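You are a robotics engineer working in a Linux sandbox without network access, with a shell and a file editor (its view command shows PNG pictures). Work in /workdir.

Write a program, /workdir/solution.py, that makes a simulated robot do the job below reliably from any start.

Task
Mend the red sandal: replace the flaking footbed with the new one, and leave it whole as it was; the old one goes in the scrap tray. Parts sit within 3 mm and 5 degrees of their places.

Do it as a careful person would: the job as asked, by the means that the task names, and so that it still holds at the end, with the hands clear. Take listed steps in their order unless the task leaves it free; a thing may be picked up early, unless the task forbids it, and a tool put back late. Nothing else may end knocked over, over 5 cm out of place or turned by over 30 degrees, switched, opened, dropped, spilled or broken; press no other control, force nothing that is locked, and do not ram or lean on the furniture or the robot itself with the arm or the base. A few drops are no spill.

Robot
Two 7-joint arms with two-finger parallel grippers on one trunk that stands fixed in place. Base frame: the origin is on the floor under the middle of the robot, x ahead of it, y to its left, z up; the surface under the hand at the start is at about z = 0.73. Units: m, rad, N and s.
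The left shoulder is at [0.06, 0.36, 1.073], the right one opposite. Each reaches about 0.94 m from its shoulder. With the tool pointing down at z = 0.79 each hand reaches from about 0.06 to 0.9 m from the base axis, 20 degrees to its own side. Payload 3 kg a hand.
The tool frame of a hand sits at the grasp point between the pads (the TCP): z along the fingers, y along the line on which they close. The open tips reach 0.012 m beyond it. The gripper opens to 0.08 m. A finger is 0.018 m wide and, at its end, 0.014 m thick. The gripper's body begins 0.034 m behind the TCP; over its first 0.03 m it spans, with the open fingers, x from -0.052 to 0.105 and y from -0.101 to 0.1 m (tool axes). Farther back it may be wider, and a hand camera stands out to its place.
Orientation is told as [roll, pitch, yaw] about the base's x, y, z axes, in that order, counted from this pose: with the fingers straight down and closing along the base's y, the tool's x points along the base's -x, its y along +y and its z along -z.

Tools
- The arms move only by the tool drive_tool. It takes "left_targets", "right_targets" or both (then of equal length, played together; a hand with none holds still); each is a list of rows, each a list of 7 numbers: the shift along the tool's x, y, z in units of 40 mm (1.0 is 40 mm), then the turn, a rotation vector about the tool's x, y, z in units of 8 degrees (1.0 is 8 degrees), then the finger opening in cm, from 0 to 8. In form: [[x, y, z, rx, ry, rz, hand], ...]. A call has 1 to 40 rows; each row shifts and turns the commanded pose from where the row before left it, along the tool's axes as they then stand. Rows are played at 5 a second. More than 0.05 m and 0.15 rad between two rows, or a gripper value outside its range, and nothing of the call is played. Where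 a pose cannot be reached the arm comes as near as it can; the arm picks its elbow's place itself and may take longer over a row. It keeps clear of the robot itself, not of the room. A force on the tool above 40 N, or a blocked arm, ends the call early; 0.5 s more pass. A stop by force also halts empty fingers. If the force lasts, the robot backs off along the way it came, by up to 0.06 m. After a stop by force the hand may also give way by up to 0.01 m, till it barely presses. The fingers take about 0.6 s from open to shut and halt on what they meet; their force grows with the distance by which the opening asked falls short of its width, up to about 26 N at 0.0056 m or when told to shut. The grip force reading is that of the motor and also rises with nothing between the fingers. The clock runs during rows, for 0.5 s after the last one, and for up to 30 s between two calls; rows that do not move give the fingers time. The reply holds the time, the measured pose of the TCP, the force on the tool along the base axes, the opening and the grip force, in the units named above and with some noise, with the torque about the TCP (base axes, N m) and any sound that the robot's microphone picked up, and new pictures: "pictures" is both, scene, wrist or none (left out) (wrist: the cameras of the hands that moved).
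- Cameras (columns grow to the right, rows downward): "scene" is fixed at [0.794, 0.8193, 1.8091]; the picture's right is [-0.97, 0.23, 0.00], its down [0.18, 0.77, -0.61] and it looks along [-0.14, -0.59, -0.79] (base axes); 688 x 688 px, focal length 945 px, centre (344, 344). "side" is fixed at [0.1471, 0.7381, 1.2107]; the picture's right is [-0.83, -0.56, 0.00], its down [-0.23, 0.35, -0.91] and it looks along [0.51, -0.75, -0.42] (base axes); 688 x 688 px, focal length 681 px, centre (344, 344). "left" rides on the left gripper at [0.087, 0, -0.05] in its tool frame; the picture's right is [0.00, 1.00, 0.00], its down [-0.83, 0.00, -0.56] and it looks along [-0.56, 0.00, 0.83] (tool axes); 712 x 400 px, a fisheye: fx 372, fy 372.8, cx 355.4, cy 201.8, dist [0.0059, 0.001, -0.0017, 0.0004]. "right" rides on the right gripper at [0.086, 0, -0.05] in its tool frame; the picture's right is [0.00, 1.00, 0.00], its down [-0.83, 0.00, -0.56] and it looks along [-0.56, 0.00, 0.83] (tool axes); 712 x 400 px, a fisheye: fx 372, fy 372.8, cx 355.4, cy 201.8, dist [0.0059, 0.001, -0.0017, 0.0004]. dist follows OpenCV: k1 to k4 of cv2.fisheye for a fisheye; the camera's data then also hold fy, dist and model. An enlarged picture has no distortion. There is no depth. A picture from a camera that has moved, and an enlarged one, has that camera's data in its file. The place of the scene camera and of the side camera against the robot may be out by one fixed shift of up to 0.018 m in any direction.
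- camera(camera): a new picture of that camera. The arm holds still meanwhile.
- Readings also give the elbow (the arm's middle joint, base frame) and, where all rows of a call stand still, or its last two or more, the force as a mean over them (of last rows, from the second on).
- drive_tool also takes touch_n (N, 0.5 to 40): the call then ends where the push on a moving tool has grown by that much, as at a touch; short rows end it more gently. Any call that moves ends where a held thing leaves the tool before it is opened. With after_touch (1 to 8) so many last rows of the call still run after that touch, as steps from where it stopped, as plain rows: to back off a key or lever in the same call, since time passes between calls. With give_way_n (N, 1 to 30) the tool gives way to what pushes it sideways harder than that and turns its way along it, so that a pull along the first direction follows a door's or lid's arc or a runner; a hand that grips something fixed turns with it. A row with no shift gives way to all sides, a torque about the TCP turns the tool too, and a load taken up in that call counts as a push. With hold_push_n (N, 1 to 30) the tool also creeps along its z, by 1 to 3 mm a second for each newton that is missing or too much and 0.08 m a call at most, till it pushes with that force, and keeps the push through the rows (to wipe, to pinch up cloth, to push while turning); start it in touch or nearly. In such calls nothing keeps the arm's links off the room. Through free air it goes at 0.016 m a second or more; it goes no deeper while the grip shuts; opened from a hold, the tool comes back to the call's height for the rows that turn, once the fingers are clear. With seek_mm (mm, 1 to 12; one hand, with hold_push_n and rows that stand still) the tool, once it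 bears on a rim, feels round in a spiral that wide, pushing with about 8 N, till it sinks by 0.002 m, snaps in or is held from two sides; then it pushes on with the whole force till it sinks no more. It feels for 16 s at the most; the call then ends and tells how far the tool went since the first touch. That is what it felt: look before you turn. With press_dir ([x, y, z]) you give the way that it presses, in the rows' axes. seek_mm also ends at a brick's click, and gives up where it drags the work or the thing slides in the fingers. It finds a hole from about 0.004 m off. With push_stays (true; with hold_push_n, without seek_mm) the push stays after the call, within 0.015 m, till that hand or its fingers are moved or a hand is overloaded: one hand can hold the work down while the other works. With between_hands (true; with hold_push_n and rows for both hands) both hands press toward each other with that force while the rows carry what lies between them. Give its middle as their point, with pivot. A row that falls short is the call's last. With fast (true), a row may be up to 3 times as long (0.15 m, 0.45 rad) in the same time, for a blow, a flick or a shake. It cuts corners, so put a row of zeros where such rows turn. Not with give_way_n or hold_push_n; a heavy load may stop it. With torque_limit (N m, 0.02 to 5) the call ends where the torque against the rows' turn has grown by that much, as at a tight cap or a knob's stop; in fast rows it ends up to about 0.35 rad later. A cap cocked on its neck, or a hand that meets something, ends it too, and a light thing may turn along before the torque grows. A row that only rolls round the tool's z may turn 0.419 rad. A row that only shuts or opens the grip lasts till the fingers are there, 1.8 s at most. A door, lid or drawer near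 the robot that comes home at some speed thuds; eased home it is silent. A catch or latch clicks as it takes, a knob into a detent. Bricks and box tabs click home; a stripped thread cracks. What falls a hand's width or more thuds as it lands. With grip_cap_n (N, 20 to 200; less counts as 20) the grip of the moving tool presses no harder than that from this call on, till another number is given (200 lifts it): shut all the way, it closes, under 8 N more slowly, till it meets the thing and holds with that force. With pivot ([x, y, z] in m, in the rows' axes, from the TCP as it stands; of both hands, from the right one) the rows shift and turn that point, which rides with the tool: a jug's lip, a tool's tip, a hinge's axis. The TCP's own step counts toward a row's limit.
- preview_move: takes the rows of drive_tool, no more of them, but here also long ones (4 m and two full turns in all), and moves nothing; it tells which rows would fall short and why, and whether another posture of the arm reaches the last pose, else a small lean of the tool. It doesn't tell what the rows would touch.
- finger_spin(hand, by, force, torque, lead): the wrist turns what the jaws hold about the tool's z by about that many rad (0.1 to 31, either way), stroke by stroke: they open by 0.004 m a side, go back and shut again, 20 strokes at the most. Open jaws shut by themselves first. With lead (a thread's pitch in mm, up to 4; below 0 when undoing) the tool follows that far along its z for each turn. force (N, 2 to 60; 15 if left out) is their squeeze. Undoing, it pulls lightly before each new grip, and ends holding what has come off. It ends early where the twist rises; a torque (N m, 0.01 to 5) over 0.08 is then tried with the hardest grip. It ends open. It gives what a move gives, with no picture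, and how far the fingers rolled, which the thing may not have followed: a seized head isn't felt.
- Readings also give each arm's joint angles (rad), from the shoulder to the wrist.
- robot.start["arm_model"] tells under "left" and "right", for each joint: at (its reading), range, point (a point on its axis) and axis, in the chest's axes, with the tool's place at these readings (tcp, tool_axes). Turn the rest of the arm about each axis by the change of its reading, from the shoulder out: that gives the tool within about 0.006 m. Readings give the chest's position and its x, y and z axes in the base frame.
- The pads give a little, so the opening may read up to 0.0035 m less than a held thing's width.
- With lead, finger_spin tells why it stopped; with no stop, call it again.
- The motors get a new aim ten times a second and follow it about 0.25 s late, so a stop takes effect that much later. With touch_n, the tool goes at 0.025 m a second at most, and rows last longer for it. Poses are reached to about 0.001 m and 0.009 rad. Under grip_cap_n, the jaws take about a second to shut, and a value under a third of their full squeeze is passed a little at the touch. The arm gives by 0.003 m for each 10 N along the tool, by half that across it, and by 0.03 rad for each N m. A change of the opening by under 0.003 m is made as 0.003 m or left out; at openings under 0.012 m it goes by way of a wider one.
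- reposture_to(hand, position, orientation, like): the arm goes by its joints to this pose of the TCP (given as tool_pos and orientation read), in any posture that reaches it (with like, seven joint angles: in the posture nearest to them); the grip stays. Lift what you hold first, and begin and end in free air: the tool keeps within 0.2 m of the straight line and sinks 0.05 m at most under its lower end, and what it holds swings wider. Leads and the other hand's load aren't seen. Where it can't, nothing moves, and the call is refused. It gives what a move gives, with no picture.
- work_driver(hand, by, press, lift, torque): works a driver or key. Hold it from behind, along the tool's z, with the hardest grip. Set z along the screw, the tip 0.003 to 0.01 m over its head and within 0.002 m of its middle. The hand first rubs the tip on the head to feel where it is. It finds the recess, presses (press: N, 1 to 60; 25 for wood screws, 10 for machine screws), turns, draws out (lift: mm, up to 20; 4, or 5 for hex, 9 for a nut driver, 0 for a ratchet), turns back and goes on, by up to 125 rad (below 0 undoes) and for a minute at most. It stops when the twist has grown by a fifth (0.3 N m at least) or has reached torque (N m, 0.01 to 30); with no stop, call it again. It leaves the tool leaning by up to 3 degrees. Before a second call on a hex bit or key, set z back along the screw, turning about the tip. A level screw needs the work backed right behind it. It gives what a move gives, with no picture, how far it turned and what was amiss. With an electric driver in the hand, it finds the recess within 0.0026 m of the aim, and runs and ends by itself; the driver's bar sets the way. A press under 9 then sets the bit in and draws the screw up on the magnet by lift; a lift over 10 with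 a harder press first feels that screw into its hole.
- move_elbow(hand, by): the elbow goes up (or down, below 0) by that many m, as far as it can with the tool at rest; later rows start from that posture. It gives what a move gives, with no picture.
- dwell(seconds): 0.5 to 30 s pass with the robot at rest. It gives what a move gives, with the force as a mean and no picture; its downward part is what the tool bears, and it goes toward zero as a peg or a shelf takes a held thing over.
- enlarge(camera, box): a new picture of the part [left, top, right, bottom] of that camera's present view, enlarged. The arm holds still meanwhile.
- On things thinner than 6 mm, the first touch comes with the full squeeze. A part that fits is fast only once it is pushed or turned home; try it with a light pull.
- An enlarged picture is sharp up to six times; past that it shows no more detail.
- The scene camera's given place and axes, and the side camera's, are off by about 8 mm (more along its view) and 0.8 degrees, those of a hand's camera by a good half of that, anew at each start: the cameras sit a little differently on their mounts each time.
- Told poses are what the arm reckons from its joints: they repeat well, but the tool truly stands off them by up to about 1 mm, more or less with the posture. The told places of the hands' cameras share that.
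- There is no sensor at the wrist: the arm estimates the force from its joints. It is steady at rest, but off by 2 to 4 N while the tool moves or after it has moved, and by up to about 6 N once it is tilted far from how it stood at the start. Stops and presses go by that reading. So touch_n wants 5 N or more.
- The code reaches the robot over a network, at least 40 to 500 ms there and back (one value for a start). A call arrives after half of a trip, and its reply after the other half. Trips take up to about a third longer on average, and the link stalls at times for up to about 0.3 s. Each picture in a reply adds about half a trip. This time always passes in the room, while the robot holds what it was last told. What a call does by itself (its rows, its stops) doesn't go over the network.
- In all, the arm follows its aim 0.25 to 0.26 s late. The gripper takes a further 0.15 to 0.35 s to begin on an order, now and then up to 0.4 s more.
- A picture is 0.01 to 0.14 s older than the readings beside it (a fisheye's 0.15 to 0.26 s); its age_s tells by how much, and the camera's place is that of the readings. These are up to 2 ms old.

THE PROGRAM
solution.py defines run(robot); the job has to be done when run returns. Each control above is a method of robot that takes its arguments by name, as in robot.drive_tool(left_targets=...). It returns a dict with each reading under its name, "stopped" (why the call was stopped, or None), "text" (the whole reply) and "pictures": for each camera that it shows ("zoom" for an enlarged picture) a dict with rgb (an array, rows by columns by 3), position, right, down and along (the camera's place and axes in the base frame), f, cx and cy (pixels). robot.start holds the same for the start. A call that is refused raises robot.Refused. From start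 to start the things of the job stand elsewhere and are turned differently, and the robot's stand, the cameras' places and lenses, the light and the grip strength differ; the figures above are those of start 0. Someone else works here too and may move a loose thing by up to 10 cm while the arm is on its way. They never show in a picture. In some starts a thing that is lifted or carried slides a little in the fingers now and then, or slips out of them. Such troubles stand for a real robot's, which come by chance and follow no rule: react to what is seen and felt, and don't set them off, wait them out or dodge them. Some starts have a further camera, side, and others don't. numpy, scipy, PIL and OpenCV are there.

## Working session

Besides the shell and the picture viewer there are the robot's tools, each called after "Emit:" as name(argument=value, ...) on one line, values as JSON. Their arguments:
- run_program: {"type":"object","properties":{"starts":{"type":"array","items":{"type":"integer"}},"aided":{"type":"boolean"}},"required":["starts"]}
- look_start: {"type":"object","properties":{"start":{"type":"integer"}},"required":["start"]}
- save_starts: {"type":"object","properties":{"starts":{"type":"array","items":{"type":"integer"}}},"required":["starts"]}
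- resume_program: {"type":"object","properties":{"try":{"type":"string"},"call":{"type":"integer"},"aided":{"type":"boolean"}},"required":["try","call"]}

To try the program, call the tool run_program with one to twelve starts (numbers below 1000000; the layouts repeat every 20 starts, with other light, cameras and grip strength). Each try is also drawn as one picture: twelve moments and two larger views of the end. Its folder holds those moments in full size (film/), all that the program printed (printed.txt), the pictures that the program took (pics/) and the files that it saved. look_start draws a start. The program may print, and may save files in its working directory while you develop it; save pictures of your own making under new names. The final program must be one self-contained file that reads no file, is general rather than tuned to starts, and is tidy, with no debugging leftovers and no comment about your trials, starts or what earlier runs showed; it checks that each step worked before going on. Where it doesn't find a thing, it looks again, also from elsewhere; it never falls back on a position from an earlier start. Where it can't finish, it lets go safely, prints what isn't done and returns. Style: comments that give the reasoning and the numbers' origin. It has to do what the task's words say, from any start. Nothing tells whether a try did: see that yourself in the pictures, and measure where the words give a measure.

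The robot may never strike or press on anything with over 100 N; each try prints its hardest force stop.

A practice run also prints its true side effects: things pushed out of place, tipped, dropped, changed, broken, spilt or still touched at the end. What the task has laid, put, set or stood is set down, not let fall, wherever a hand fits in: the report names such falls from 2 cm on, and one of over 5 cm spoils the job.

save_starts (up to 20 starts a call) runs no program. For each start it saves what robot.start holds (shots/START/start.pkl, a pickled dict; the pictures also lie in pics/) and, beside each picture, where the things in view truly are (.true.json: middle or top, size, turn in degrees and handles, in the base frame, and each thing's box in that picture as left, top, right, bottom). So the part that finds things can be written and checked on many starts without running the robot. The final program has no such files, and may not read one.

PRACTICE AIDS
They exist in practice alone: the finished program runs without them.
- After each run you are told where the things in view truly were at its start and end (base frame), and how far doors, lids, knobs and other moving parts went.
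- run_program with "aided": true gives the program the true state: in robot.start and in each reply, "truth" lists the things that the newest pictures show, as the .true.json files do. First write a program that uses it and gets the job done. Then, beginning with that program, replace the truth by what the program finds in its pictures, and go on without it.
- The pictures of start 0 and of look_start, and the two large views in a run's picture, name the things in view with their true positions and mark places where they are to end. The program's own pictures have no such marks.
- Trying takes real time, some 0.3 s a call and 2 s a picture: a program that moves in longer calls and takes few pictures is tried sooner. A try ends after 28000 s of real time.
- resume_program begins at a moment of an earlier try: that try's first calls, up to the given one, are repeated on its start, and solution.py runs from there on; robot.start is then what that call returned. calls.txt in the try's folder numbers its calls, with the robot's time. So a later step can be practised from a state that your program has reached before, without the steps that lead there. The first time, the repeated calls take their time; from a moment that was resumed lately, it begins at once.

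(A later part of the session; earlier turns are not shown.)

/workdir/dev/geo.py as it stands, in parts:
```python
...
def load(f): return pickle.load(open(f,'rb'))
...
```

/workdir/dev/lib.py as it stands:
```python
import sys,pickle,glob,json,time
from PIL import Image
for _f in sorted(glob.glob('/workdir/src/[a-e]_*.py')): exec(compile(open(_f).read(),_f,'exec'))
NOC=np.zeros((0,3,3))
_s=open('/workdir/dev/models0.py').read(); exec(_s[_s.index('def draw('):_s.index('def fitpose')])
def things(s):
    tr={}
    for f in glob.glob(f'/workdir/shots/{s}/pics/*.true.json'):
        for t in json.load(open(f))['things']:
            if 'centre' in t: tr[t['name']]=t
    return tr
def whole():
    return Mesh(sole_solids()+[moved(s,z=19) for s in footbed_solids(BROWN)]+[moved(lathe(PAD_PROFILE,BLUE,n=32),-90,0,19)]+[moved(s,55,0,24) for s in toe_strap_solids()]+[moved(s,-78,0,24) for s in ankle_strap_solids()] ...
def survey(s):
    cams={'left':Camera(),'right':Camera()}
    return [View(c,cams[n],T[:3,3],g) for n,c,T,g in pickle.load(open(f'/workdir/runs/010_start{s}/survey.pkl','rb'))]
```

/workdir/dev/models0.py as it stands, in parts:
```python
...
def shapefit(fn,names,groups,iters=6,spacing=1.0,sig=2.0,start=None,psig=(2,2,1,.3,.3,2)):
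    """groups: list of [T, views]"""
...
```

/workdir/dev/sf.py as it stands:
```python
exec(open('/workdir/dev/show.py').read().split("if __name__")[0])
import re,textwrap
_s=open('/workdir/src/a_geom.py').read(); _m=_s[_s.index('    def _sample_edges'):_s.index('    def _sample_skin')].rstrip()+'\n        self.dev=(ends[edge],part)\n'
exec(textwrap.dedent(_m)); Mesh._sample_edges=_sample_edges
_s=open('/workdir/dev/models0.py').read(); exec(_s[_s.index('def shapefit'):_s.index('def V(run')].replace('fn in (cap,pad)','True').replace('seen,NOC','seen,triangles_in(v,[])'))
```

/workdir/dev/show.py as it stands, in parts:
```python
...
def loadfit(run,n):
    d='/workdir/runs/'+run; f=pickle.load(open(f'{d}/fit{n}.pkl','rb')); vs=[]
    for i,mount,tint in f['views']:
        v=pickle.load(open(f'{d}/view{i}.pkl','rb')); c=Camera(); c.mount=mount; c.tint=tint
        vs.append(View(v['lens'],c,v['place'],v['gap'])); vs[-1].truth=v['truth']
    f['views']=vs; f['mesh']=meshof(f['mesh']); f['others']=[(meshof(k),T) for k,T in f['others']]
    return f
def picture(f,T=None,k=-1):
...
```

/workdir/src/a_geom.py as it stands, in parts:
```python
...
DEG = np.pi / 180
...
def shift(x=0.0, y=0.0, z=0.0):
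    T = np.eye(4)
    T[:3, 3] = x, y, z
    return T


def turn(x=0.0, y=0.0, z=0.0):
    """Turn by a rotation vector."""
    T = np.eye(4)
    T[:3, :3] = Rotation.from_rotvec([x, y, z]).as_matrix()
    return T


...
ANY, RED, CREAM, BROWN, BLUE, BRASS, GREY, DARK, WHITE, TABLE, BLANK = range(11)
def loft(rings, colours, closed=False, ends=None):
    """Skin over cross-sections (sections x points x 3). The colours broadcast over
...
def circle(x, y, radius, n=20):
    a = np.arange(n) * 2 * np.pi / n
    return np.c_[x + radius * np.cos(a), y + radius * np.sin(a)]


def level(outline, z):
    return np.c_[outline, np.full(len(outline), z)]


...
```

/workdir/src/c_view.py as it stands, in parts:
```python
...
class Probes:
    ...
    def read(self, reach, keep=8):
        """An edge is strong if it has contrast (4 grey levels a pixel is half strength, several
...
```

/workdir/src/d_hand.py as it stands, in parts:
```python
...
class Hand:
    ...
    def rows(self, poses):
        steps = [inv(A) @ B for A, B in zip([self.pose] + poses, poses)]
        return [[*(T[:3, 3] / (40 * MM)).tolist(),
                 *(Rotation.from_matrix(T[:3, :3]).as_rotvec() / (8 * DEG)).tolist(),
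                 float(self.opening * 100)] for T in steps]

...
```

```bash
cd /workdir; for s in 21 25 26 28 29 30 31 32; do echo == $s; cut -c1-250 runs/014_start$s/spy.txt | grep -v "^$" | tail -9 | sed 's/{.drive_tool.*}//' ; done; grep -h "elbows" runs/014_start*/spy.txt | sed 's/{.drive_tool.*}//'; grep "## moved" runs/014_start*/spy.txt
```

```text
== 21
[249 441s]   fit 61 <genexpr> heel pad sup 0.47 moved [-2.7 -0.3  2.1] [ 1.4 -1.   0.1] err [ 0.3  2.6 -1.5] yaw -1/-1 tilt 1/1
[249 441s]   fit 62 track red sandal sole sup 0.60 moved [-0.4  1.2  0.5] [ 0.  -0.1 -0.2] err [-0.6  0.4  1.2] yaw -1/-1 tilt 0/0
[253 448s]   settle off [ 0.5 -0.2 -0.2] 0.39 deg
[254 450s]   creep right  at [0.412 0.002 0.769] [ 1. -1. 59.] off [-0.4  0.1 -0.1] F 2.3
[256 450s]   fit 63 <genexpr> heel pad sup 0.40 moved [-0.1 -0.1  0.1] [ 0.5 -0.3  0. ] err [-1.   0.7  0.6] yaw -1/-1 tilt 0/1
[256 450s]   fit 64 <genexpr> heel pad sup 0.54 moved [-3.3 -0.2  2.3] [ 0.5 -2.2  0. ] err [ 0.5  3.2 -1.5] yaw -1/-1 tilt 2/1
[256 450s]   !! put_on the heel pad does not go down on its seat
[256 450s]      gaps [77.3, 32.8] [array([0.381, 0.339, 1.012]), array([0.412, 0.002, 0.769])]
[259 450s] end real 994 cpu 32  elbows [-0.3931, 0.4522]
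== 25
[221 368s] put_on ['the new footbed'] real 862
[225 375s]   fit 49 track new footbed sup 0.71 moved [ 0.7  0.1 -0.7] [0.1 0.1 0. ] err [ 0.2 -0.4  1.1] yaw 0/0 tilt 0/0
[227 381s]   creep left  at [0.799 0.287 0.752] [-0.  0.  0.] off [-1.   0.6  0.1] F 0.0
[229 384s]   shut left gap 60.7 gf 20.7
[232 390s]   fit 50 <genexpr> new footbed sup 0.07 moved [-1.7 -0.4 -0. ] [-0.2 -0.1  0.5] err [ 0.3 -0.1  2. ] yaw -1/-2 tilt 0/12
[232 390s]   fit 51 <genexpr> new footbed sup 0.13 moved [-2.7 -0.2 -0.2] [ 0.2  6.6 -0.1] err [1.7 0.  2.1] yaw 0/-2 tilt 6/12
[232 390s]   !! put_on the new footbed is not to be seen in the fingers
[232 390s]      gaps [60.0, 76.7] [array([0.572, 0.106, 0.784]), array([ 0.379, -0.339,  1.01 ])]
[235 390s] end real 899 cpu 29  elbows [-0.3991, 0.4019]
== 26
[12 12s]   fit 6 detect scrap tray sup 0.06 moved [ 1.2  1.4 -0.2] [ 0.  -0.   2.8] err [ 23.2 -29.6  -0.2] yaw 33/-101 tilt 0/0
[12 12s]   fit 7 detect new footbed sup 0.61 moved [2.  5.4 1.2] [-0.   0.3  0. ] err [0.  0.4 1.7] yaw 0/0 tilt 0/0
[12 12s]   fit 8 detect new footbed sup 0.13 moved [  0.8 -11.9   2.5] [ 0.  -0.1  0.3] err [-31.2  -1.9   3. ] yaw 160/0 tilt 0/0
[12 12s]   fit 9 detect new footbed sup 0.12 moved [9.2 2.6 3.9] [-0.  -0.2 10.8] err [ 7.2 -2.4  4.4] yaw -19/0 tilt 0/0
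[32 59s]   calibrate 6 views sup 0.57 err [ 0.6 -0.4  0.5] yaw -95/-95 tilt 0/0 [array([0.3, 1.8, 6.9]), array([-1.1,  1.8,  0.7])]
[32 59s]   fit 10 track scrap tray sup 0.25 moved [ 0.  -1.   0.4] [ 0.1  0.3 -0.1] err [ 3.2 -2.1 -4. ] yaw 170/-101 tilt 1/0
[32 59s]   !! get_bearings the scrap tray is not where it was
[32 59s]      gaps [80.2, 80.2] [array([0.379, 0.339, 1.01 ]), array([0.521, 0.008, 0.943])]
[35 59s] end real 130 cpu 23  elbows [-0.3919, 0.3531]
== 28
[12 16s]   fit 5 detect scrap tray sup 0.08 moved [-4.2  7.8 -0.2] [-0.1 -0.  -4.9] err [ 5.8 13.8 -0.2] yaw 55/-73 tilt 0/0
[12 16s]   fit 6 detect scrap tray sup 0.10 moved [ 3.   7.3 -2. ] [0.1 0.  2.5] err [13.  -1.7 -2. ] yaw 173/-73 tilt 0/0
[12 16s]   fit 7 detect new footbed sup 0.63 moved [0.4 5.1 1.8] [ 0.1  0.1 -0. ] err [-1.6  0.1  2.3] yaw -0/0 tilt 0/0
[12 16s]   fit 8 detect new footbed sup 0.15 moved [11.4  0.8  2.7] [  0.   -0.2 -10.3] err [-20.6  -4.2   3.2] yaw 160/0 tilt 0/0
[12 16s]   fit 9 detect new footbed sup 0.32 moved [1.9 0.3 5.6] [0.2 0.2 3.6] err [-180.1 -229.7    6.1] yaw -46/0 tilt 0/0
[13 16s]     ['the right forearm leant on something, up to 16 N', 'stopped in row 13 (right hand): the arm was blocked (forearm on something outside); the commanded pose is now the measured one']
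[13 36s]   !! get_bearings the right hand was stopped (stopped in row 13 (right hand): the arm was blocked (forearm on something outside); the commanded pose is now the measured one)
[13 36s]      gaps [80.1, 80.1] [array([0.415, 0.24 , 1.063]), array([ 0.381, -0.339,  1.011])]
[16 36s] end real 77 cpu 17  elbows [-0.405, 0.358]
== 29
[205 368s]   fit 45 track scrap tray sup 0.63 moved [-1.7 -6.2  1.1] [-0.1 -0.  -2.3] err [-1.8 -8.1 -5.9] yaw 165/-103 tilt 1/0
[207 372s]   fit 46 <genexpr> flaking footbed sup 0.57 moved [-0.  0. -0.] [-0. -0. -0.] err [ 0.6 -0.2  0.3] yaw -15/-15 tilt 1/1
[207 372s]   fit 47 <genexpr> flaking footbed sup 0.57 moved [-0.   0.  -0.1] [-0.  -0.1 -0. ] err [ 0.6 -0.2  0.4] yaw -15/-15 tilt 1/1
[211 377s]   settle off [ 0.2  0.1 -0.6] 0.43 deg
[212 377s]     ["stopped in row 10 (right hand): the force on the tool changed by as much as was asked; the commanded pose now lies on the row's line, as far along as the tool got"]
[212 380s]   creep right stopped at [ 0.59  -0.341  0.747] [ -1.  -0. -15.] off [ 0.5 -0.1  2.4] F 0.5
[212 380s]   !! scrap the old footbed does not go down into the tray
[212 380s]      gaps [50.2, 60.4] [array([0.38, 0.34, 1.01]), array([ 0.59 , -0.341,  0.747])]
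[215 380s] end real 881 cpu 31  elbows [-0.4361, 0.3732]
== 30
[69 140s] set_aside ['the left front cap'] real 366
[72 143s]   fit 18 track red sandal sole sup 0.58 moved [-1.2  1.2 -0.2] [ 0.1 -0.2 -0.2] err [-2.4  0.4 -0.5] yaw -3/-2 tilt 0/0
[74 150s]   creep left  at [0.556 0.071 0.772] [ -0. -18. -92.] off [-0.7 -0.4 -0.3] F 0.7
[76 152s]   shut left gap 12.7 gf 34.5
[80 158s]     ['right hand out of reach, approached as far as the arm can: row 3 (row 3: the arm would meet the other arm; short by 0.003 m and 0.0 rad)']
[90 173s]   press right F 0.4 [5.531e-01 4.000e-04 8.145e-01]
[90 173s]   !! set_aside the sandal cannot be held down
[90 173s]      gaps [12.7, 0.0] [array([0.557, 0.071, 0.773]), array([0.553, 0.   , 0.814])]
[93 173s] end real 493 cpu 28  elbows [-0.402, 0.35]
== 31
[261 512s]   fit 65 track red sandal sole sup 0.58 moved [ 0.4  0.1 -0.3] [-0.   0.1 -0.1] err [ 0.4 -0.4  0.3] yaw -3/-3 tilt 0/0
[261 512s]   fit 66 put_on heel pad sup 0.65 moved [-0.1 -0.1  0. ] [ 0.2 -0.2  0. ] err [ 0.4  0.2 -0.1] yaw -3/-10 tilt 0/0
[261 512s] put_on ['the toe strap'] real 1167
[265 521s]   fit 67 track toe strap sup 0.81 moved [ 0.1  0.  -0.2] [-0.1 -0.  -0. ] err [-0.   0.8 -0.1] yaw -3/-3 tilt 0/0
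[267 524s]     ["stopped in row 13 (right hand): the force on the tool changed by as much as was asked; the commanded pose now lies on the row's line, as far along as the tool got"]
[267 527s]   creep right stopped at [ 0.684 -0.013  0.784] [ 0. -0. 87.] off [-0.4  0.8 12.1] F 1.7
[267 527s]   !! put_on something is in the way at the toe strap
[267 527s]      gaps [50.2, 53.8] [array([0.38, 0.34, 1.01]), array([ 0.684, -0.013,  0.784])]
[270 527s] end real 1185 cpu 37  elbows [-0.3919, 0.423]
== 32
[260 441s]   fit 61 <genexpr> heel pad sup 0.56 moved [-4.2 -0.3  1.8] [ 0.2 -1.   0.1] err [ 2.4 -1.3 -1. ] yaw -1/-15 tilt 1/0
[260 441s]   fit 62 track red sandal sole sup 0.65 moved [-0.3 -0.2  0.1] [-0.2 -0.1  0. ] err [0.  0.3 1.1] yaw -0/0 tilt 0/0
[262 445s]   settle off [-0.1 -0.2  0.2] 0.17 deg
[263 447s]   creep right  at [0.407 0.002 0.769] [ -0.  -1. -30.] off [-0.3  0.1  0. ] F 0.9
[265 447s]   fit 63 <genexpr> heel pad sup 0.43 moved [-0.1 -0.   0.1] [0.1 0.1 0. ] err [-0.3 -0.4  0.5] yaw -0/-14 tilt 1/1
[265 447s]   fit 64 <genexpr> heel pad sup 0.57 moved [-3.2 -0.   1.9] [ 0.2 -1.9  0.1] err [ 2.2 -1.8 -1.3] yaw -0/-14 tilt 2/1
[265 447s]   !! put_on the heel pad does not go down on its seat
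[265 447s]      gaps [77.1, 32.8] [array([0.38 , 0.34 , 1.011]), array([0.407, 0.002, 0.769])]
[268 447s] end real 1007 cpu 37  elbows [-0.3979, 0.4012]
[259 450s] end real 994 cpu 32  elbows [-0.3931, 0.4522]
[427 783s] end real 1721 cpu 50  elbows [-0.398, 0.389]
[429 773s] end real 1585 cpu 43  elbows [-0.3949, 0.381]
[429 702s] end real 1506 cpu 47  elbows [-0.4268, 0.4629]
[235 390s] end real 899 cpu 29  elbows [-0.3991, 0.4019]
[35 59s] end real 130 cpu 23  elbows [-0.3919, 0.3531]
[424 600s] end real 1314 cpu 47  elbows [-0.5581, 0.3851]
[16 36s] end real 77 cpu 17  elbows [-0.405, 0.358]
[215 380s] end real 881 cpu 31  elbows [-0.4361, 0.3732]
[93 173s] end real 493 cpu 28  elbows [-0.402, 0.35]
[270 527s] end real 1185 cpu 37  elbows [-0.3919, 0.423]
[268 447s] end real 1007 cpu 37  elbows [-0.3979, 0.4012]
runs/014_start24/spy.txt:[218 380s]    ## moved scrap tray [0.673, -0.357, 0.745] [0.673, -0.351, 0.745]
runs/014_start31/spy.txt:[216 433s]    ## moved scrap tray [0.58, -0.314, 0.745] [0.58, -0.307, 0.745]
```

```bash
cd /workdir; ls runs/014_start28/pics runs/014_start30/pics | tail -22; python3 - <<'E'
from PIL import Image
import glob
ims=[Image.open(sorted(glob.glob(f'/workdir/runs/014_start{s}/pics/*scene.png'))[-1]) for s in (28,30,25,31)]
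o=Image.new('RGB',(1376,1376))
for i,im in enumerate(ims): o.paste(im,(688*(i%2),688*(i//2)))
o.save('/tmp/m.png')
E
grep -h "stopped in" runs/014_start32/spy.txt | cut -c1-250; grep -B6 "passed its limit" runs/014_start32/spy.txt | cut -c1-200
```

```text
043_right.json
043_right.png
052_right.json
052_right.png
057_left.json
057_left.png
078_left.json
078_left.png
079_zoom.json
079_zoom.png
084_left.json
084_left.png
085_zoom.json
085_zoom.png
088_left.json
088_left.png
110_scene.json
110_scene.png
111_left.json
111_left.png
112_right.json
112_right.png
[170 291s]     ['stopped in row 7 (left hand): the force on the tool passed its limit at 40 N (the readings are from after the stop); the commanded pose is now the measured one']
[158 267s] set_aside ['the ankle strap'] real 747
[162 277s]   fit 30 track red sandal sole sup 0.52 moved [-0.5  0.4 -0.4] [0.1 0.2 0.1] err [-0.7  0.3  0.9] yaw -0/0 tilt 0/0
[164 283s]   creep left  at [0.417 0.002 0.82 ] [ 0.  0. -0.] off [0.9 0.2 1.3] F 2.3
[166 286s]   shut left gap 64.3 gf 41.1
[169 291s]   fit 31 <genexpr> ankle strap sup 0.66 moved [-0.7 -0.4 -0.1] [-0.1 -0.2  0.3] err [ 0.1 -0.2  1. ] yaw -1/-1 tilt 0/0
[169 291s]   fit 32 <genexpr> ankle strap sup 0.66 moved [-0.6 -0.4 -0.2] [-0.1 -0.2  0.3] err [-0.  -0.2  1.1] yaw -1/-1 tilt 0/0
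[170 291s]     ['stopped in row 7 (left hand): the force on the tool passed its limit at 40 N (the readings are from after the stop); the commanded pose is now the measured one']
```

View /tmp/m.png

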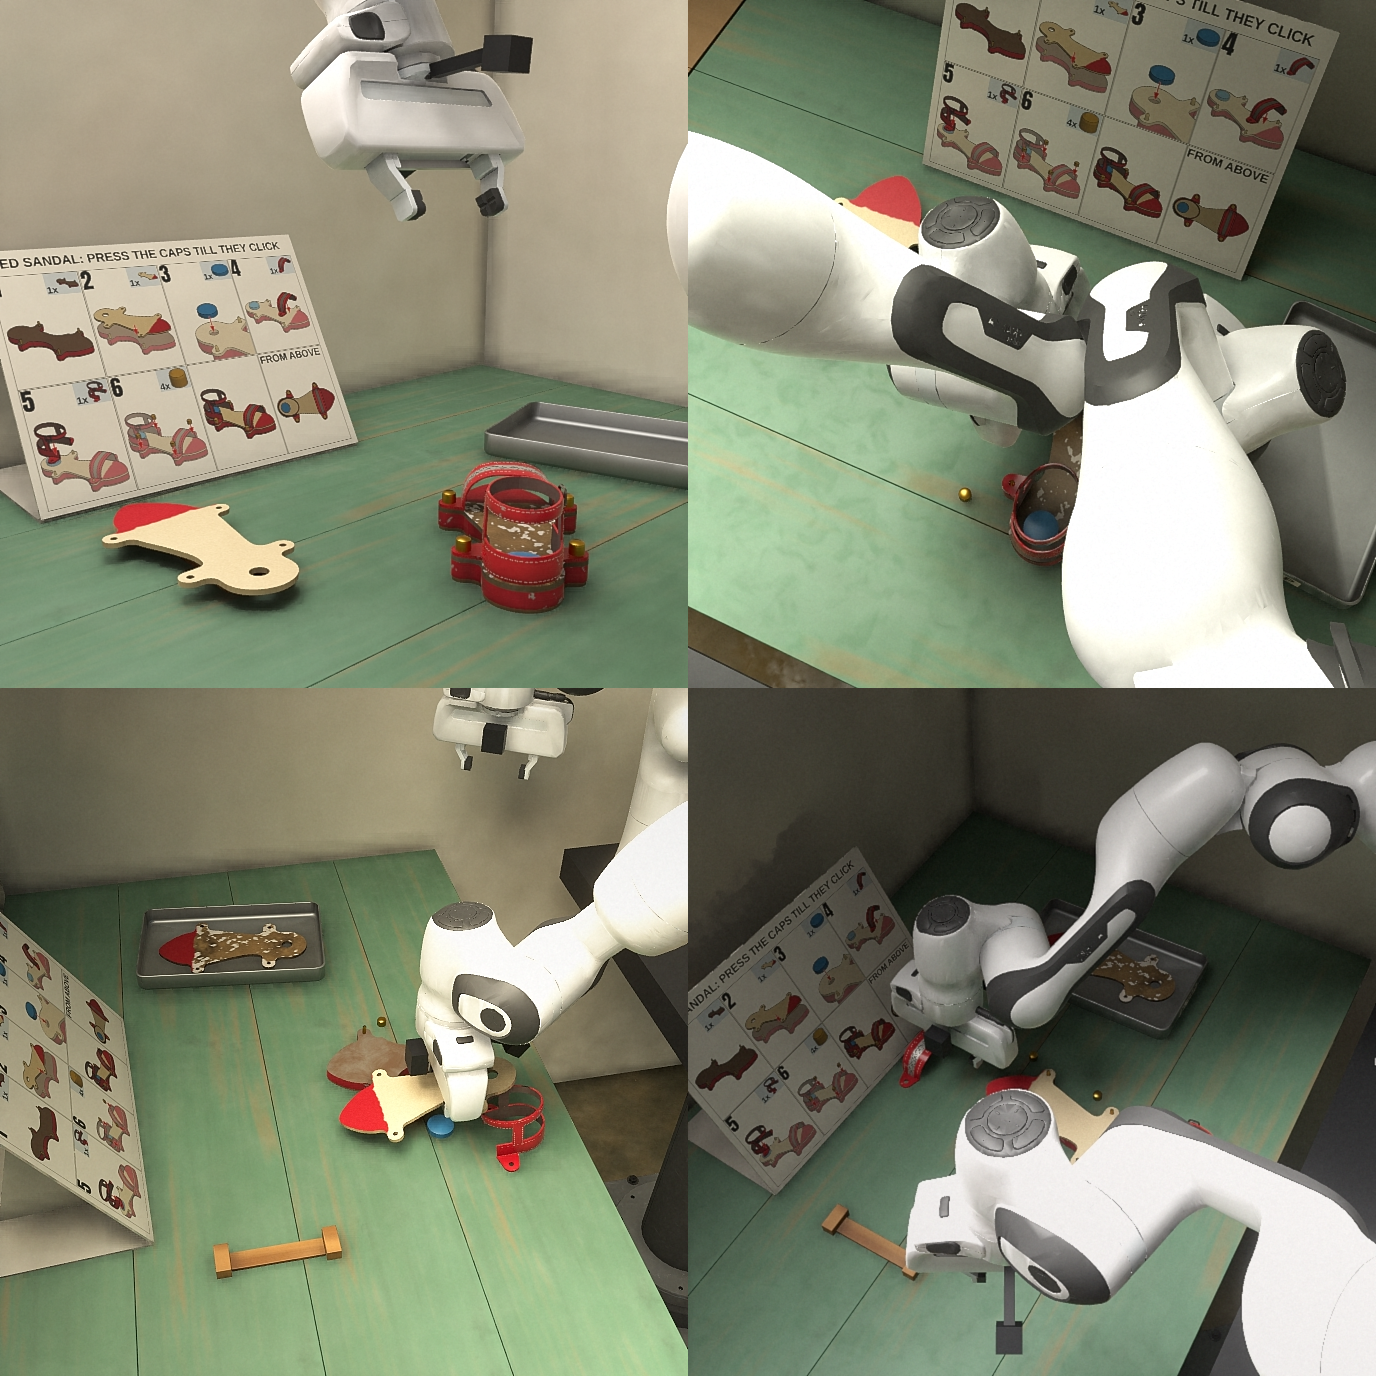

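```bash
cd /workdir; sed -n '/ankle strap/,$p' runs/014_start32/spy.txt | sed -n '6,12p' | cut -c1-200; python3 - <<'E'
import pickle,numpy as np
np.set_printoptions(precision=3,suppress=True)
s=pickle.load(open('/workdir/shots/0/start.pkl','rb'))
print([k for k in s])
m=s['arm_model']
for h in ('left','right'):
    print(h,[k for k in m[h]])
    for k,v in m[h].items():
        if isinstance(v,list) and isinstance(v[0],dict):
            for j in v: print('  ',j)
        else: print(k,v)
for k in range(20):
    s=pickle.load(open(f'/workdir/shots/{k}/start.pkl','rb')); print(k,np.array(s['right_tool_pos']),np.array(s['right_elbow']),np.array(s['left_tool_pos']),np.array(s['chest position']))
E
```

```text
[169 291s]   fit 32 <genexpr> ankle strap sup 0.66 moved [-0.6 -0.4 -0.2] [-0.1 -0.2  0.3] err [-0.  -0.2  1.1] yaw -1/-1 tilt 0/0
[170 291s]     ['stopped in row 7 (left hand): the force on the tool passed its limit at 40 N (the readings are from after the stop); the commanded pose is now the measured one']
[170 294s]   creep left stopped at [0.306 0.045 0.794] [-0. -0. -0.] off [ 0.6 -0.5 -0.3] F -1.0
[173 297s]   fit 33 track ankle strap sup 0.52 moved [ 0.7  0.3 -0.6] [ 0.1  0.  -0.2] err [0.7 0.2 0.5] yaw -0/-1 tilt 0/0
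[173 297s] set_aside ['the toe strap'] real 786
[177 305s]   fit 34 track red sandal sole sup 0.56 moved [ 0.7 -0.2  0.3] [ 0.  -0.1  0.1] err [-0.   0.   1.2] yaw -0/0 tilt 0/0
[179 311s]   creep right  at [0.554 0.001 0.796] [-0. -0. 90.] off [ 0.  -0.1 -0.4] F 1.4
['stopped', 'text', 'clock', 'left_tool_pos', 'left_orientation', 'left_ft_force', 'left_moment', 'left_finger_gap', 'left_gripper_force', 'left_joint angles', 'left_elbow', 'right_tool_pos', 'right_orientation', 'right_ft_force', 'right_moment', 'right_finger_gap', 'right_gripper_force', 'right_joint angles', 'right_elbow', 'chest position', 'chest axes', 'pictures', 'arm_model']
left ['at', 'range', 'point', 'axis', 'slides', 'tcp', 'tool_axes']
at [-0.00541, -0.21834, 0.07173, 2.38395, 0.01833, 0.97564, 0.05515]
range [[-2.86234, 2.86234], [-1.72788, 1.72788], [-2.86234, 2.86234], [0.10472, 3.03687], [-2.86234, 2.86234], [-0.57596, 3.12414], [-3.64774, 2.07694]]
point [[0.06, 0.36, 0.0], [0.06, 0.36, 0.0], [-0.0084, 0.3596, 0.3085], [0.0719, 0.3541, 0.3263], [0.4355, 0.3329, 0.1793], [0.4355, 0.3329, 0.1793], [0.5234, 0.3281, 0.0723]]
axis [[0.0, 0.0, -1.0], [-0.0054, 1.0, 0.0], [0.2166, 0.0012, -0.9763], [0.0646, 0.9978, 0.0155], [-0.8268, 0.0448, 0.5607], [0.0544, 0.9985, 0.0004], [0.0001, -0.0004, 1.0]]
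slides [False, False, False, False, False, False, False]
tcp [0.5234, 0.3282, -0.0277]
tool_axes [[-1.0, -0.0007, 0.0001], [-0.0007, 1.0, 0.0004], [-0.0001, 0.0004, -1.0]]
right ['at', 'range', 'point', 'axis', 'slides', 'tcp', 'tool_axes']
at [0.27227, 0.02199, 0.08727, 2.28865, -0.00262, 0.83078, 0.36128]
range [[-2.86234, 2.86234], [-1.72788, 1.72788], [-2.86234, 2.86234], [0.10472, 3.03687], [-2.86234, 2.86234], [-0.57596, 3.12414], [-3.64774, 2.07694]]
point [[0.06, -0.36, 0.0], [0.06, -0.36, 0.0], [0.0667, -0.3581, 0.3159], [0.1439, -0.3291, 0.3141], [0.4613, -0.2094, 0.1162], [0.4613, -0.2094, 0.1162], [0.5436, -0.1783, 0.0092]]
axis [[0.0, 0.0, 1.0], [-0.2689, 0.9632, 0.0], [0.0212, 0.0059, 0.9998], [-0.3519, 0.936, 0.0019], [0.6909, 0.2611, -0.6742], [-0.3535, 0.9354, 0.0], [0.0001, 0.0, -1.0]]
slides [False, False, False, False, False, False, False]
tcp [0.5436, -0.1783, -0.0908]
tool_axes [[-1.0, -0.0001, -0.0001], [-0.0001, 1.0, 0.0], [0.0001, 0.0, -1.0]]
0 [ 0.544 -0.178  0.982] [ 0.144 -0.329  1.387] [0.523 0.328 1.045] [ 0.    -0.     1.073]
1 [ 0.507 -0.382  0.986] [ 0.085 -0.36   1.399] [0.526 0.1   0.989] [ 0.    -0.     1.073]
2 [ 0.611 -0.214  0.979] [ 0.192 -0.329  1.37 ] [0.47  0.316 1.012] [ 0.    -0.     1.073]
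3 [ 0.552 -0.138  0.972] [ 0.165 -0.316  1.379] [0.521 0.311 1.061] [0.    0.    1.073]
4 [ 0.48  -0.29   1.009] [ 0.05  -0.354  1.399] [0.629 0.109 1.026] [-0.     0.     1.073]
5 [ 0.535 -0.265  1.061] [ 0.085 -0.35   1.398] [0.558 0.19  1.067] [0.    0.    1.073]
6 [ 0.613 -0.238  1.016] [ 0.175 -0.338  1.378] [0.646 0.261 1.029] [-0.     0.     1.073]
7 [ 0.474 -0.306  1.093] [ 0.007 -0.356  1.395] [0.48  0.068 1.011] [ 0.    -0.     1.073]
8 [ 0.408 -0.042  1.078] [ 0.06  -0.349  1.399] [0.462 0.273 0.999] [ 0.    -0.     1.073]
9 [ 0.582 -0.245  1.065] [ 0.13  -0.344  1.392] [0.664 0.203 1.033] [-0.     0.     1.073]
10 [ 0.512 -0.199  1.047] [ 0.084 -0.346  1.398] [0.555 0.244 1.051] [-0.    -0.     1.073]
11 [ 0.588 -0.365  1.037] [ 0.135 -0.361  1.391] [0.652 0.218 1.064] [-0.     0.     1.073]
12 [ 0.567 -0.273  1.015] [ 0.131 -0.347  1.392] [0.549 0.205 1.061] [0.    0.    1.073]
13 [ 0.492 -0.162  1.016] [ 0.09  -0.341  1.398] [0.618 0.236 1.054] [ 0.    -0.     1.073]
14 [ 0.576 -0.233  1.044] [ 0.134 -0.341  1.391] [0.524 0.233 1.06 ] [0.    0.    1.073]
15 [ 0.514 -0.16   1.053] [ 0.095 -0.34   1.397] [0.521 0.289 1.021] [-0.    -0.     1.073]
16 [ 0.577 -0.311  1.043] [ 0.126 -0.353  1.393] [0.513 0.161 0.994] [ 0.    -0.     1.073]
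17 [ 0.604 -0.294  1.023] [ 0.158 -0.348  1.384] [0.571 0.292 1.076] [-0.     0.     1.073]
18 [ 0.581 -0.175  1.08 ] [ 0.14  -0.332  1.388] [0.521 0.293 1.033] [-0.     0.     1.073]
19 [ 0.677 -0.137  1.052] [ 0.236 -0.303  1.342] [0.526 0.243 1.075] [ 0.    -0.     1.073]
```

```bash
cd /workdir; python3 dev/show.py 014_start21 63 64 014_start32 63 64 014_start29 45 014_start26 10:0 10:3; cp /tmp/m.png /tmp/m1.png; grep -h "track scrap tray" runs/014_start*/spy.txt | cut -c1-150
```

```text
[32 63s]   fit 10 track scrap tray sup 0.42 moved [-2.3 -0.7 -1.5] [-0.5  0.2 -0.1] err [-0.6 -2.2 -7.5] yaw 167/-103 tilt 0/0
[205 368s]   fit 45 track scrap tray sup 0.75 moved [-2.4 -9.5  1.4] [-0.1 -0.  -2. ] err [ -3.  -11.6  -6.1] yaw 165/-103 tilt 1/0
[32 72s]   fit 10 track scrap tray sup 0.53 moved [ 0.3  1.  -0.1] [-0. -0. -0.] err [ 1.1  1.1 -1.2] yaw 12/-78 tilt 0/0
[203 398s]   fit 45 track scrap tray sup 0.95 moved [ 0.3 -1.6  0.2] [-0.  -0.  -0.6] err [ 1.4 -0.5 -1. ] yaw 11/-78 tilt 0/0
[32 66s]   fit 10 track scrap tray sup 0.51 moved [ 0.8  0.5 -2.4] [ 0.1 -0.4  0.1] err [-1.1  0.  -2. ] yaw 12/-79 tilt 1/0
[207 394s]   fit 45 track scrap tray sup 0.83 moved [ 0.3 -2.   0.3] [-0. -0.  0.] err [-0.8 -1.9 -1.7] yaw 12/-79 tilt 1/0
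[32 65s]   fit 10 track scrap tray sup 0.34 moved [ 0.  -1.3 -1. ] [-0.5 -0.   0.2] err [-0.6 -1.7 -4.8] yaw 3/-87 tilt 1/0
[210 368s]   fit 45 track scrap tray sup 0.66 moved [ 0.2 -4.5  0.6] [-0.  -0.  -1.3] err [-0.4 -6.2 -4.2] yaw 2/-87 tilt 1/0
[32 59s]   fit 10 track scrap tray sup 0.41 moved [-2.   1.6 -0.2] [0.2 0.6 0.1] err [ 0.7  0.1 -1.7] yaw 173/-97 tilt 1/0
[211 353s]   fit 45 track scrap tray sup 0.87 moved [-0.4 -3.5  0.6] [-0.  -0.  -1.6] err [ 0.3 -3.4 -1.1] yaw 171/-97 tilt 1/0
[32 59s]   fit 10 track scrap tray sup 0.25 moved [ 0.  -1.   0.4] [ 0.1  0.3 -0.1] err [ 3.2 -2.1 -4. ] yaw 170/-101 tilt 1/0
[32 54s]   fit 10 track scrap tray sup 0.50 moved [-0.3 -0.9 -1.3] [-0.4 -0.1 -0. ] err [ 0.1 -0.1 -1.6] yaw 4/-86 tilt 0/0
[211 320s]   fit 45 track scrap tray sup 0.93 moved [ 0.1 -1.8  0.3] [-0.  -0.  -0.9] err [ 0.2 -1.9 -1.3] yaw 3/-86 tilt 0/0
[32 65s]   fit 10 track scrap tray sup 0.38 moved [-1.4  0.3 -0.3] [-0.3  0.   0.1] err [-0.1 -1.9 -6.9] yaw 167/-103 tilt 1/0
[205 368s]   fit 45 track scrap tray sup 0.63 moved [-1.7 -6.2  1.1] [-0.1 -0.  -2.3] err [-1.8 -8.1 -5.9] yaw 165/-103 tilt 1/0
[32 68s]   fit 10 track scrap tray sup 0.42 moved [-4.7 -2.3 -0.4] [-0.1  0.   0.5] err [-1.4  0.  -4.1] yaw 175/-95 tilt 0/0
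[32 73s]   fit 10 track scrap tray sup 0.42 moved [-1.2 -0.8 -0. ] [-0.4  0.  -0.1] err [ 2.1 -1.7 -5.3] yaw 1/-89 tilt 0/0
[208 419s]   fit 45 track scrap tray sup 0.83 moved [-0.1 -6.   1. ] [-0.1 -0.  -2.5] err [ 2.  -7.6 -4.3] yaw -1/-89 tilt 1/0
[32 60s]   fit 10 track scrap tray sup 0.40 moved [-2.8 -1.7 -4.7] [ 0.1  0.6 -0. ] err [ 1.  -0.4 -2.8] yaw 165/-105 tilt 1/0
[217 370s]   fit 45 track scrap tray sup 0.89 moved [-1.2 -4.5  0.9] [-0.1 -0.  -1.4] err [-0.2 -4.9 -2. ] yaw 164/-105 tilt 1/0
```

View /tmp/m1.png

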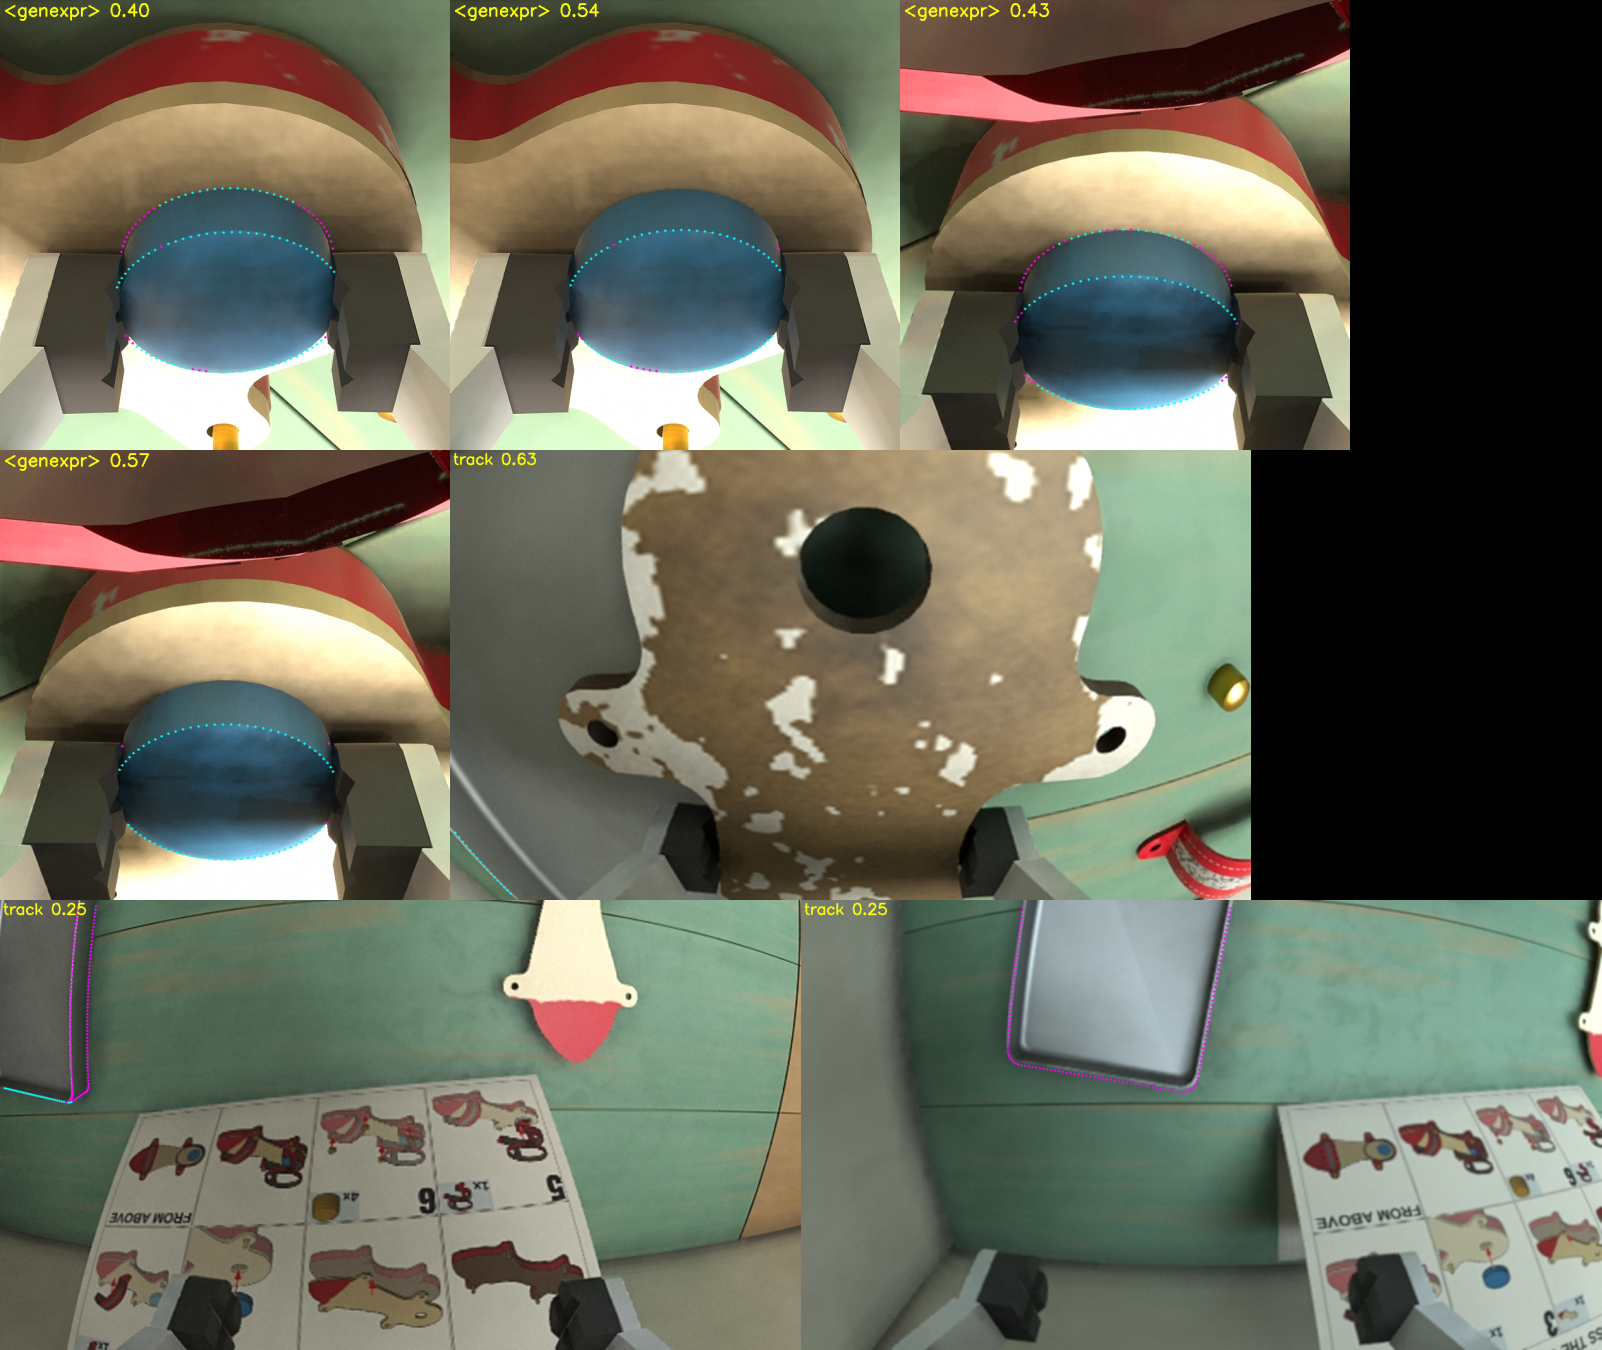

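```bash
cd /workdir; python3 - <<'E'
import glob,json
for s in range(20):
    d={}
    for f in glob.glob(f'shots/{s}/pics/*.true.json'):
        for t in json.load(open(f))['things']:
            if t['name']=='scrap tray': d['c' if 'centre' in t else 't']=t
            if t['name']=='leaflet': d['l']=t
    print(s,d['c']['size'],d['c']['centre'],d['c']['yaw'],d.get('t',{}).get('size'), d.get('l',{}).get('size'))
E
```

```text
0 [0.185, 0.3, 0.03] [0.584, -0.197, 0.745] -95.0 [0.179, 0.294] None
1 [0.185, 0.3, 0.03] [0.641, -0.385, 0.745] -103.0 [0.179, 0.294] None
2 [0.185, 0.3, 0.03] [0.581, -0.23, 0.745] -78.0 [0.179, 0.294] [0.42, 0.193, 0.265]
3 [0.185, 0.3, 0.03] [0.665, -0.249, 0.745] -79.0 [0.179, 0.294] None
4 [0.185, 0.3, 0.03] [0.673, -0.357, 0.745] -87.0 [0.179, 0.294] [0.42, 0.193, 0.265]
5 [0.185, 0.3, 0.03] [0.813, -0.316, 0.745] -97.0 [0.179, 0.294] None
6 [0.185, 0.3, 0.03] [0.613, -0.249, 0.745] -101.0 [0.179, 0.294] [0.42, 0.193, 0.265]
7 [0.185, 0.3, 0.03] [0.564, -0.371, 0.745] -86.0 [0.179, 0.294] None
8 [0.185, 0.3, 0.03] [0.535, -0.226, 0.745] -73.0 [0.179, 0.294] None
9 [0.185, 0.3, 0.03] [0.614, -0.335, 0.745] -103.0 [0.179, 0.294] [0.42, 0.193, 0.265]
10 [0.185, 0.3, 0.03] [0.618, -0.223, 0.745] -95.0 [0.179, 0.294] [0.42, 0.193, 0.265]
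11 [0.185, 0.3, 0.03] [0.58, -0.314, 0.745] -89.0 [0.179, 0.294] [0.42, 0.193, 0.265]
12 [0.185, 0.3, 0.03] [0.585, -0.301, 0.745] -105.0 [0.179, 0.294] [0.42, 0.193, 0.265]
13 [0.185, 0.3, 0.03] [0.644, -0.256, 0.745] -99.0 [0.179, 0.294] [0.42, 0.193, 0.265]
14 [0.185, 0.3, 0.03] [0.668, -0.255, 0.745] -71.0 [0.179, 0.294] None
15 [0.185, 0.3, 0.03] [0.668, -0.281, 0.745] -76.0 [0.179, 0.294] None
16 [0.185, 0.3, 0.03] [0.732, -0.336, 0.745] -91.0 [0.179, 0.294] None
17 [0.185, 0.3, 0.03] [0.621, -0.309, 0.745] -84.0 [0.179, 0.294] None
18 [0.185, 0.3, 0.03] [0.593, -0.258, 0.745] -110.0 [0.179, 0.294] [0.42, 0.193, 0.265]
19 [0.185, 0.3, 0.03] [0.617, -0.256, 0.745] -92.0 [0.179, 0.294] [0.42, 0.193, 0.265]
```

```bash
cd /workdir; cat > /tmp/a.py <<'E'
exec(open('/workdir/dev/sf.py').read())
TR={21:(.641,-.385,-103),22:(.581,-.23,-78),23:(.665,-.249,-79),24:(.673,-.357,-87),25:(.813,-.316,-97),26:(.613,-.249,-101),27:(.564,-.371,-86),29:(.614,-.335,-103),30:(.618,-.223,-95),31:(.58,-.314,-89),32:(.585,-.301,-105)}
def tray(a=149,b=91.5,r=12,h=29,i0=4):
    def rim(inset,z):
        corner=circle(a-r,b-r,r-inset,16)[:5]
        return level(np.vstack([corner,corner[::-1]*[-1,1],-corner,corner[::-1]*[1,-1]]),z)
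    return [loft([rim(i0,0),rim(0,h),rim(3,h),rim(6,4)],GREY)]
_M=Mesh
class Mesh(_M):
    def __init__(s,a,b,c=False): _M.__init__(s,a,4,False)
ims=[]
for s,(x,y,yaw) in TR.items():
    f=loadfit(f'014_start{s}',10); T=shift(x,y,0.7305)@turn(z=(yaw+90)*DEG)
    G=[[T.copy(),f['views']]]; print(s,end=' '); par=shapefit(tray,['a','b','h','i0'],G,psig=(1,1,.1,.01,.01,.5),sig=4,iters=4)
    if s in (26,22,29):
        f['T']=T; f['mesh']=Mesh(tray(a=150,b=92.5,r=14,h=30,i0=3),4); ims+=[picture(f,k=k) for k in (4,5)]
rows(ims)
E
python3 /tmp/a.py | grep support
```

```text
21 support 0.46 a=147.45, b=92.68, h=28.42, i0=8.13
22 support 0.47 a=148.58, b=91.91, h=26.85, i0=7.37
23 support 0.46 a=148.50, b=92.76, h=27.94, i0=9.14
24 support 0.38 a=147.00, b=92.37, h=29.32, i0=14.61
25 support 0.45 a=147.58, b=92.56, h=30.33, i0=3.59
26 support 0.28 a=147.89, b=91.27, h=29.12, i0=2.06
27 support 0.50 a=149.44, b=92.90, h=28.04, i0=9.57
29 support 0.40 a=147.47, b=92.69, h=28.91, i0=9.72
30 support 0.47 a=148.11, b=92.16, h=25.78, i0=9.60
31 support 0.46 a=149.57, b=91.41, h=25.10, i0=3.44
32 support 0.40 a=149.69, b=92.24, h=26.40, i0=8.38
```

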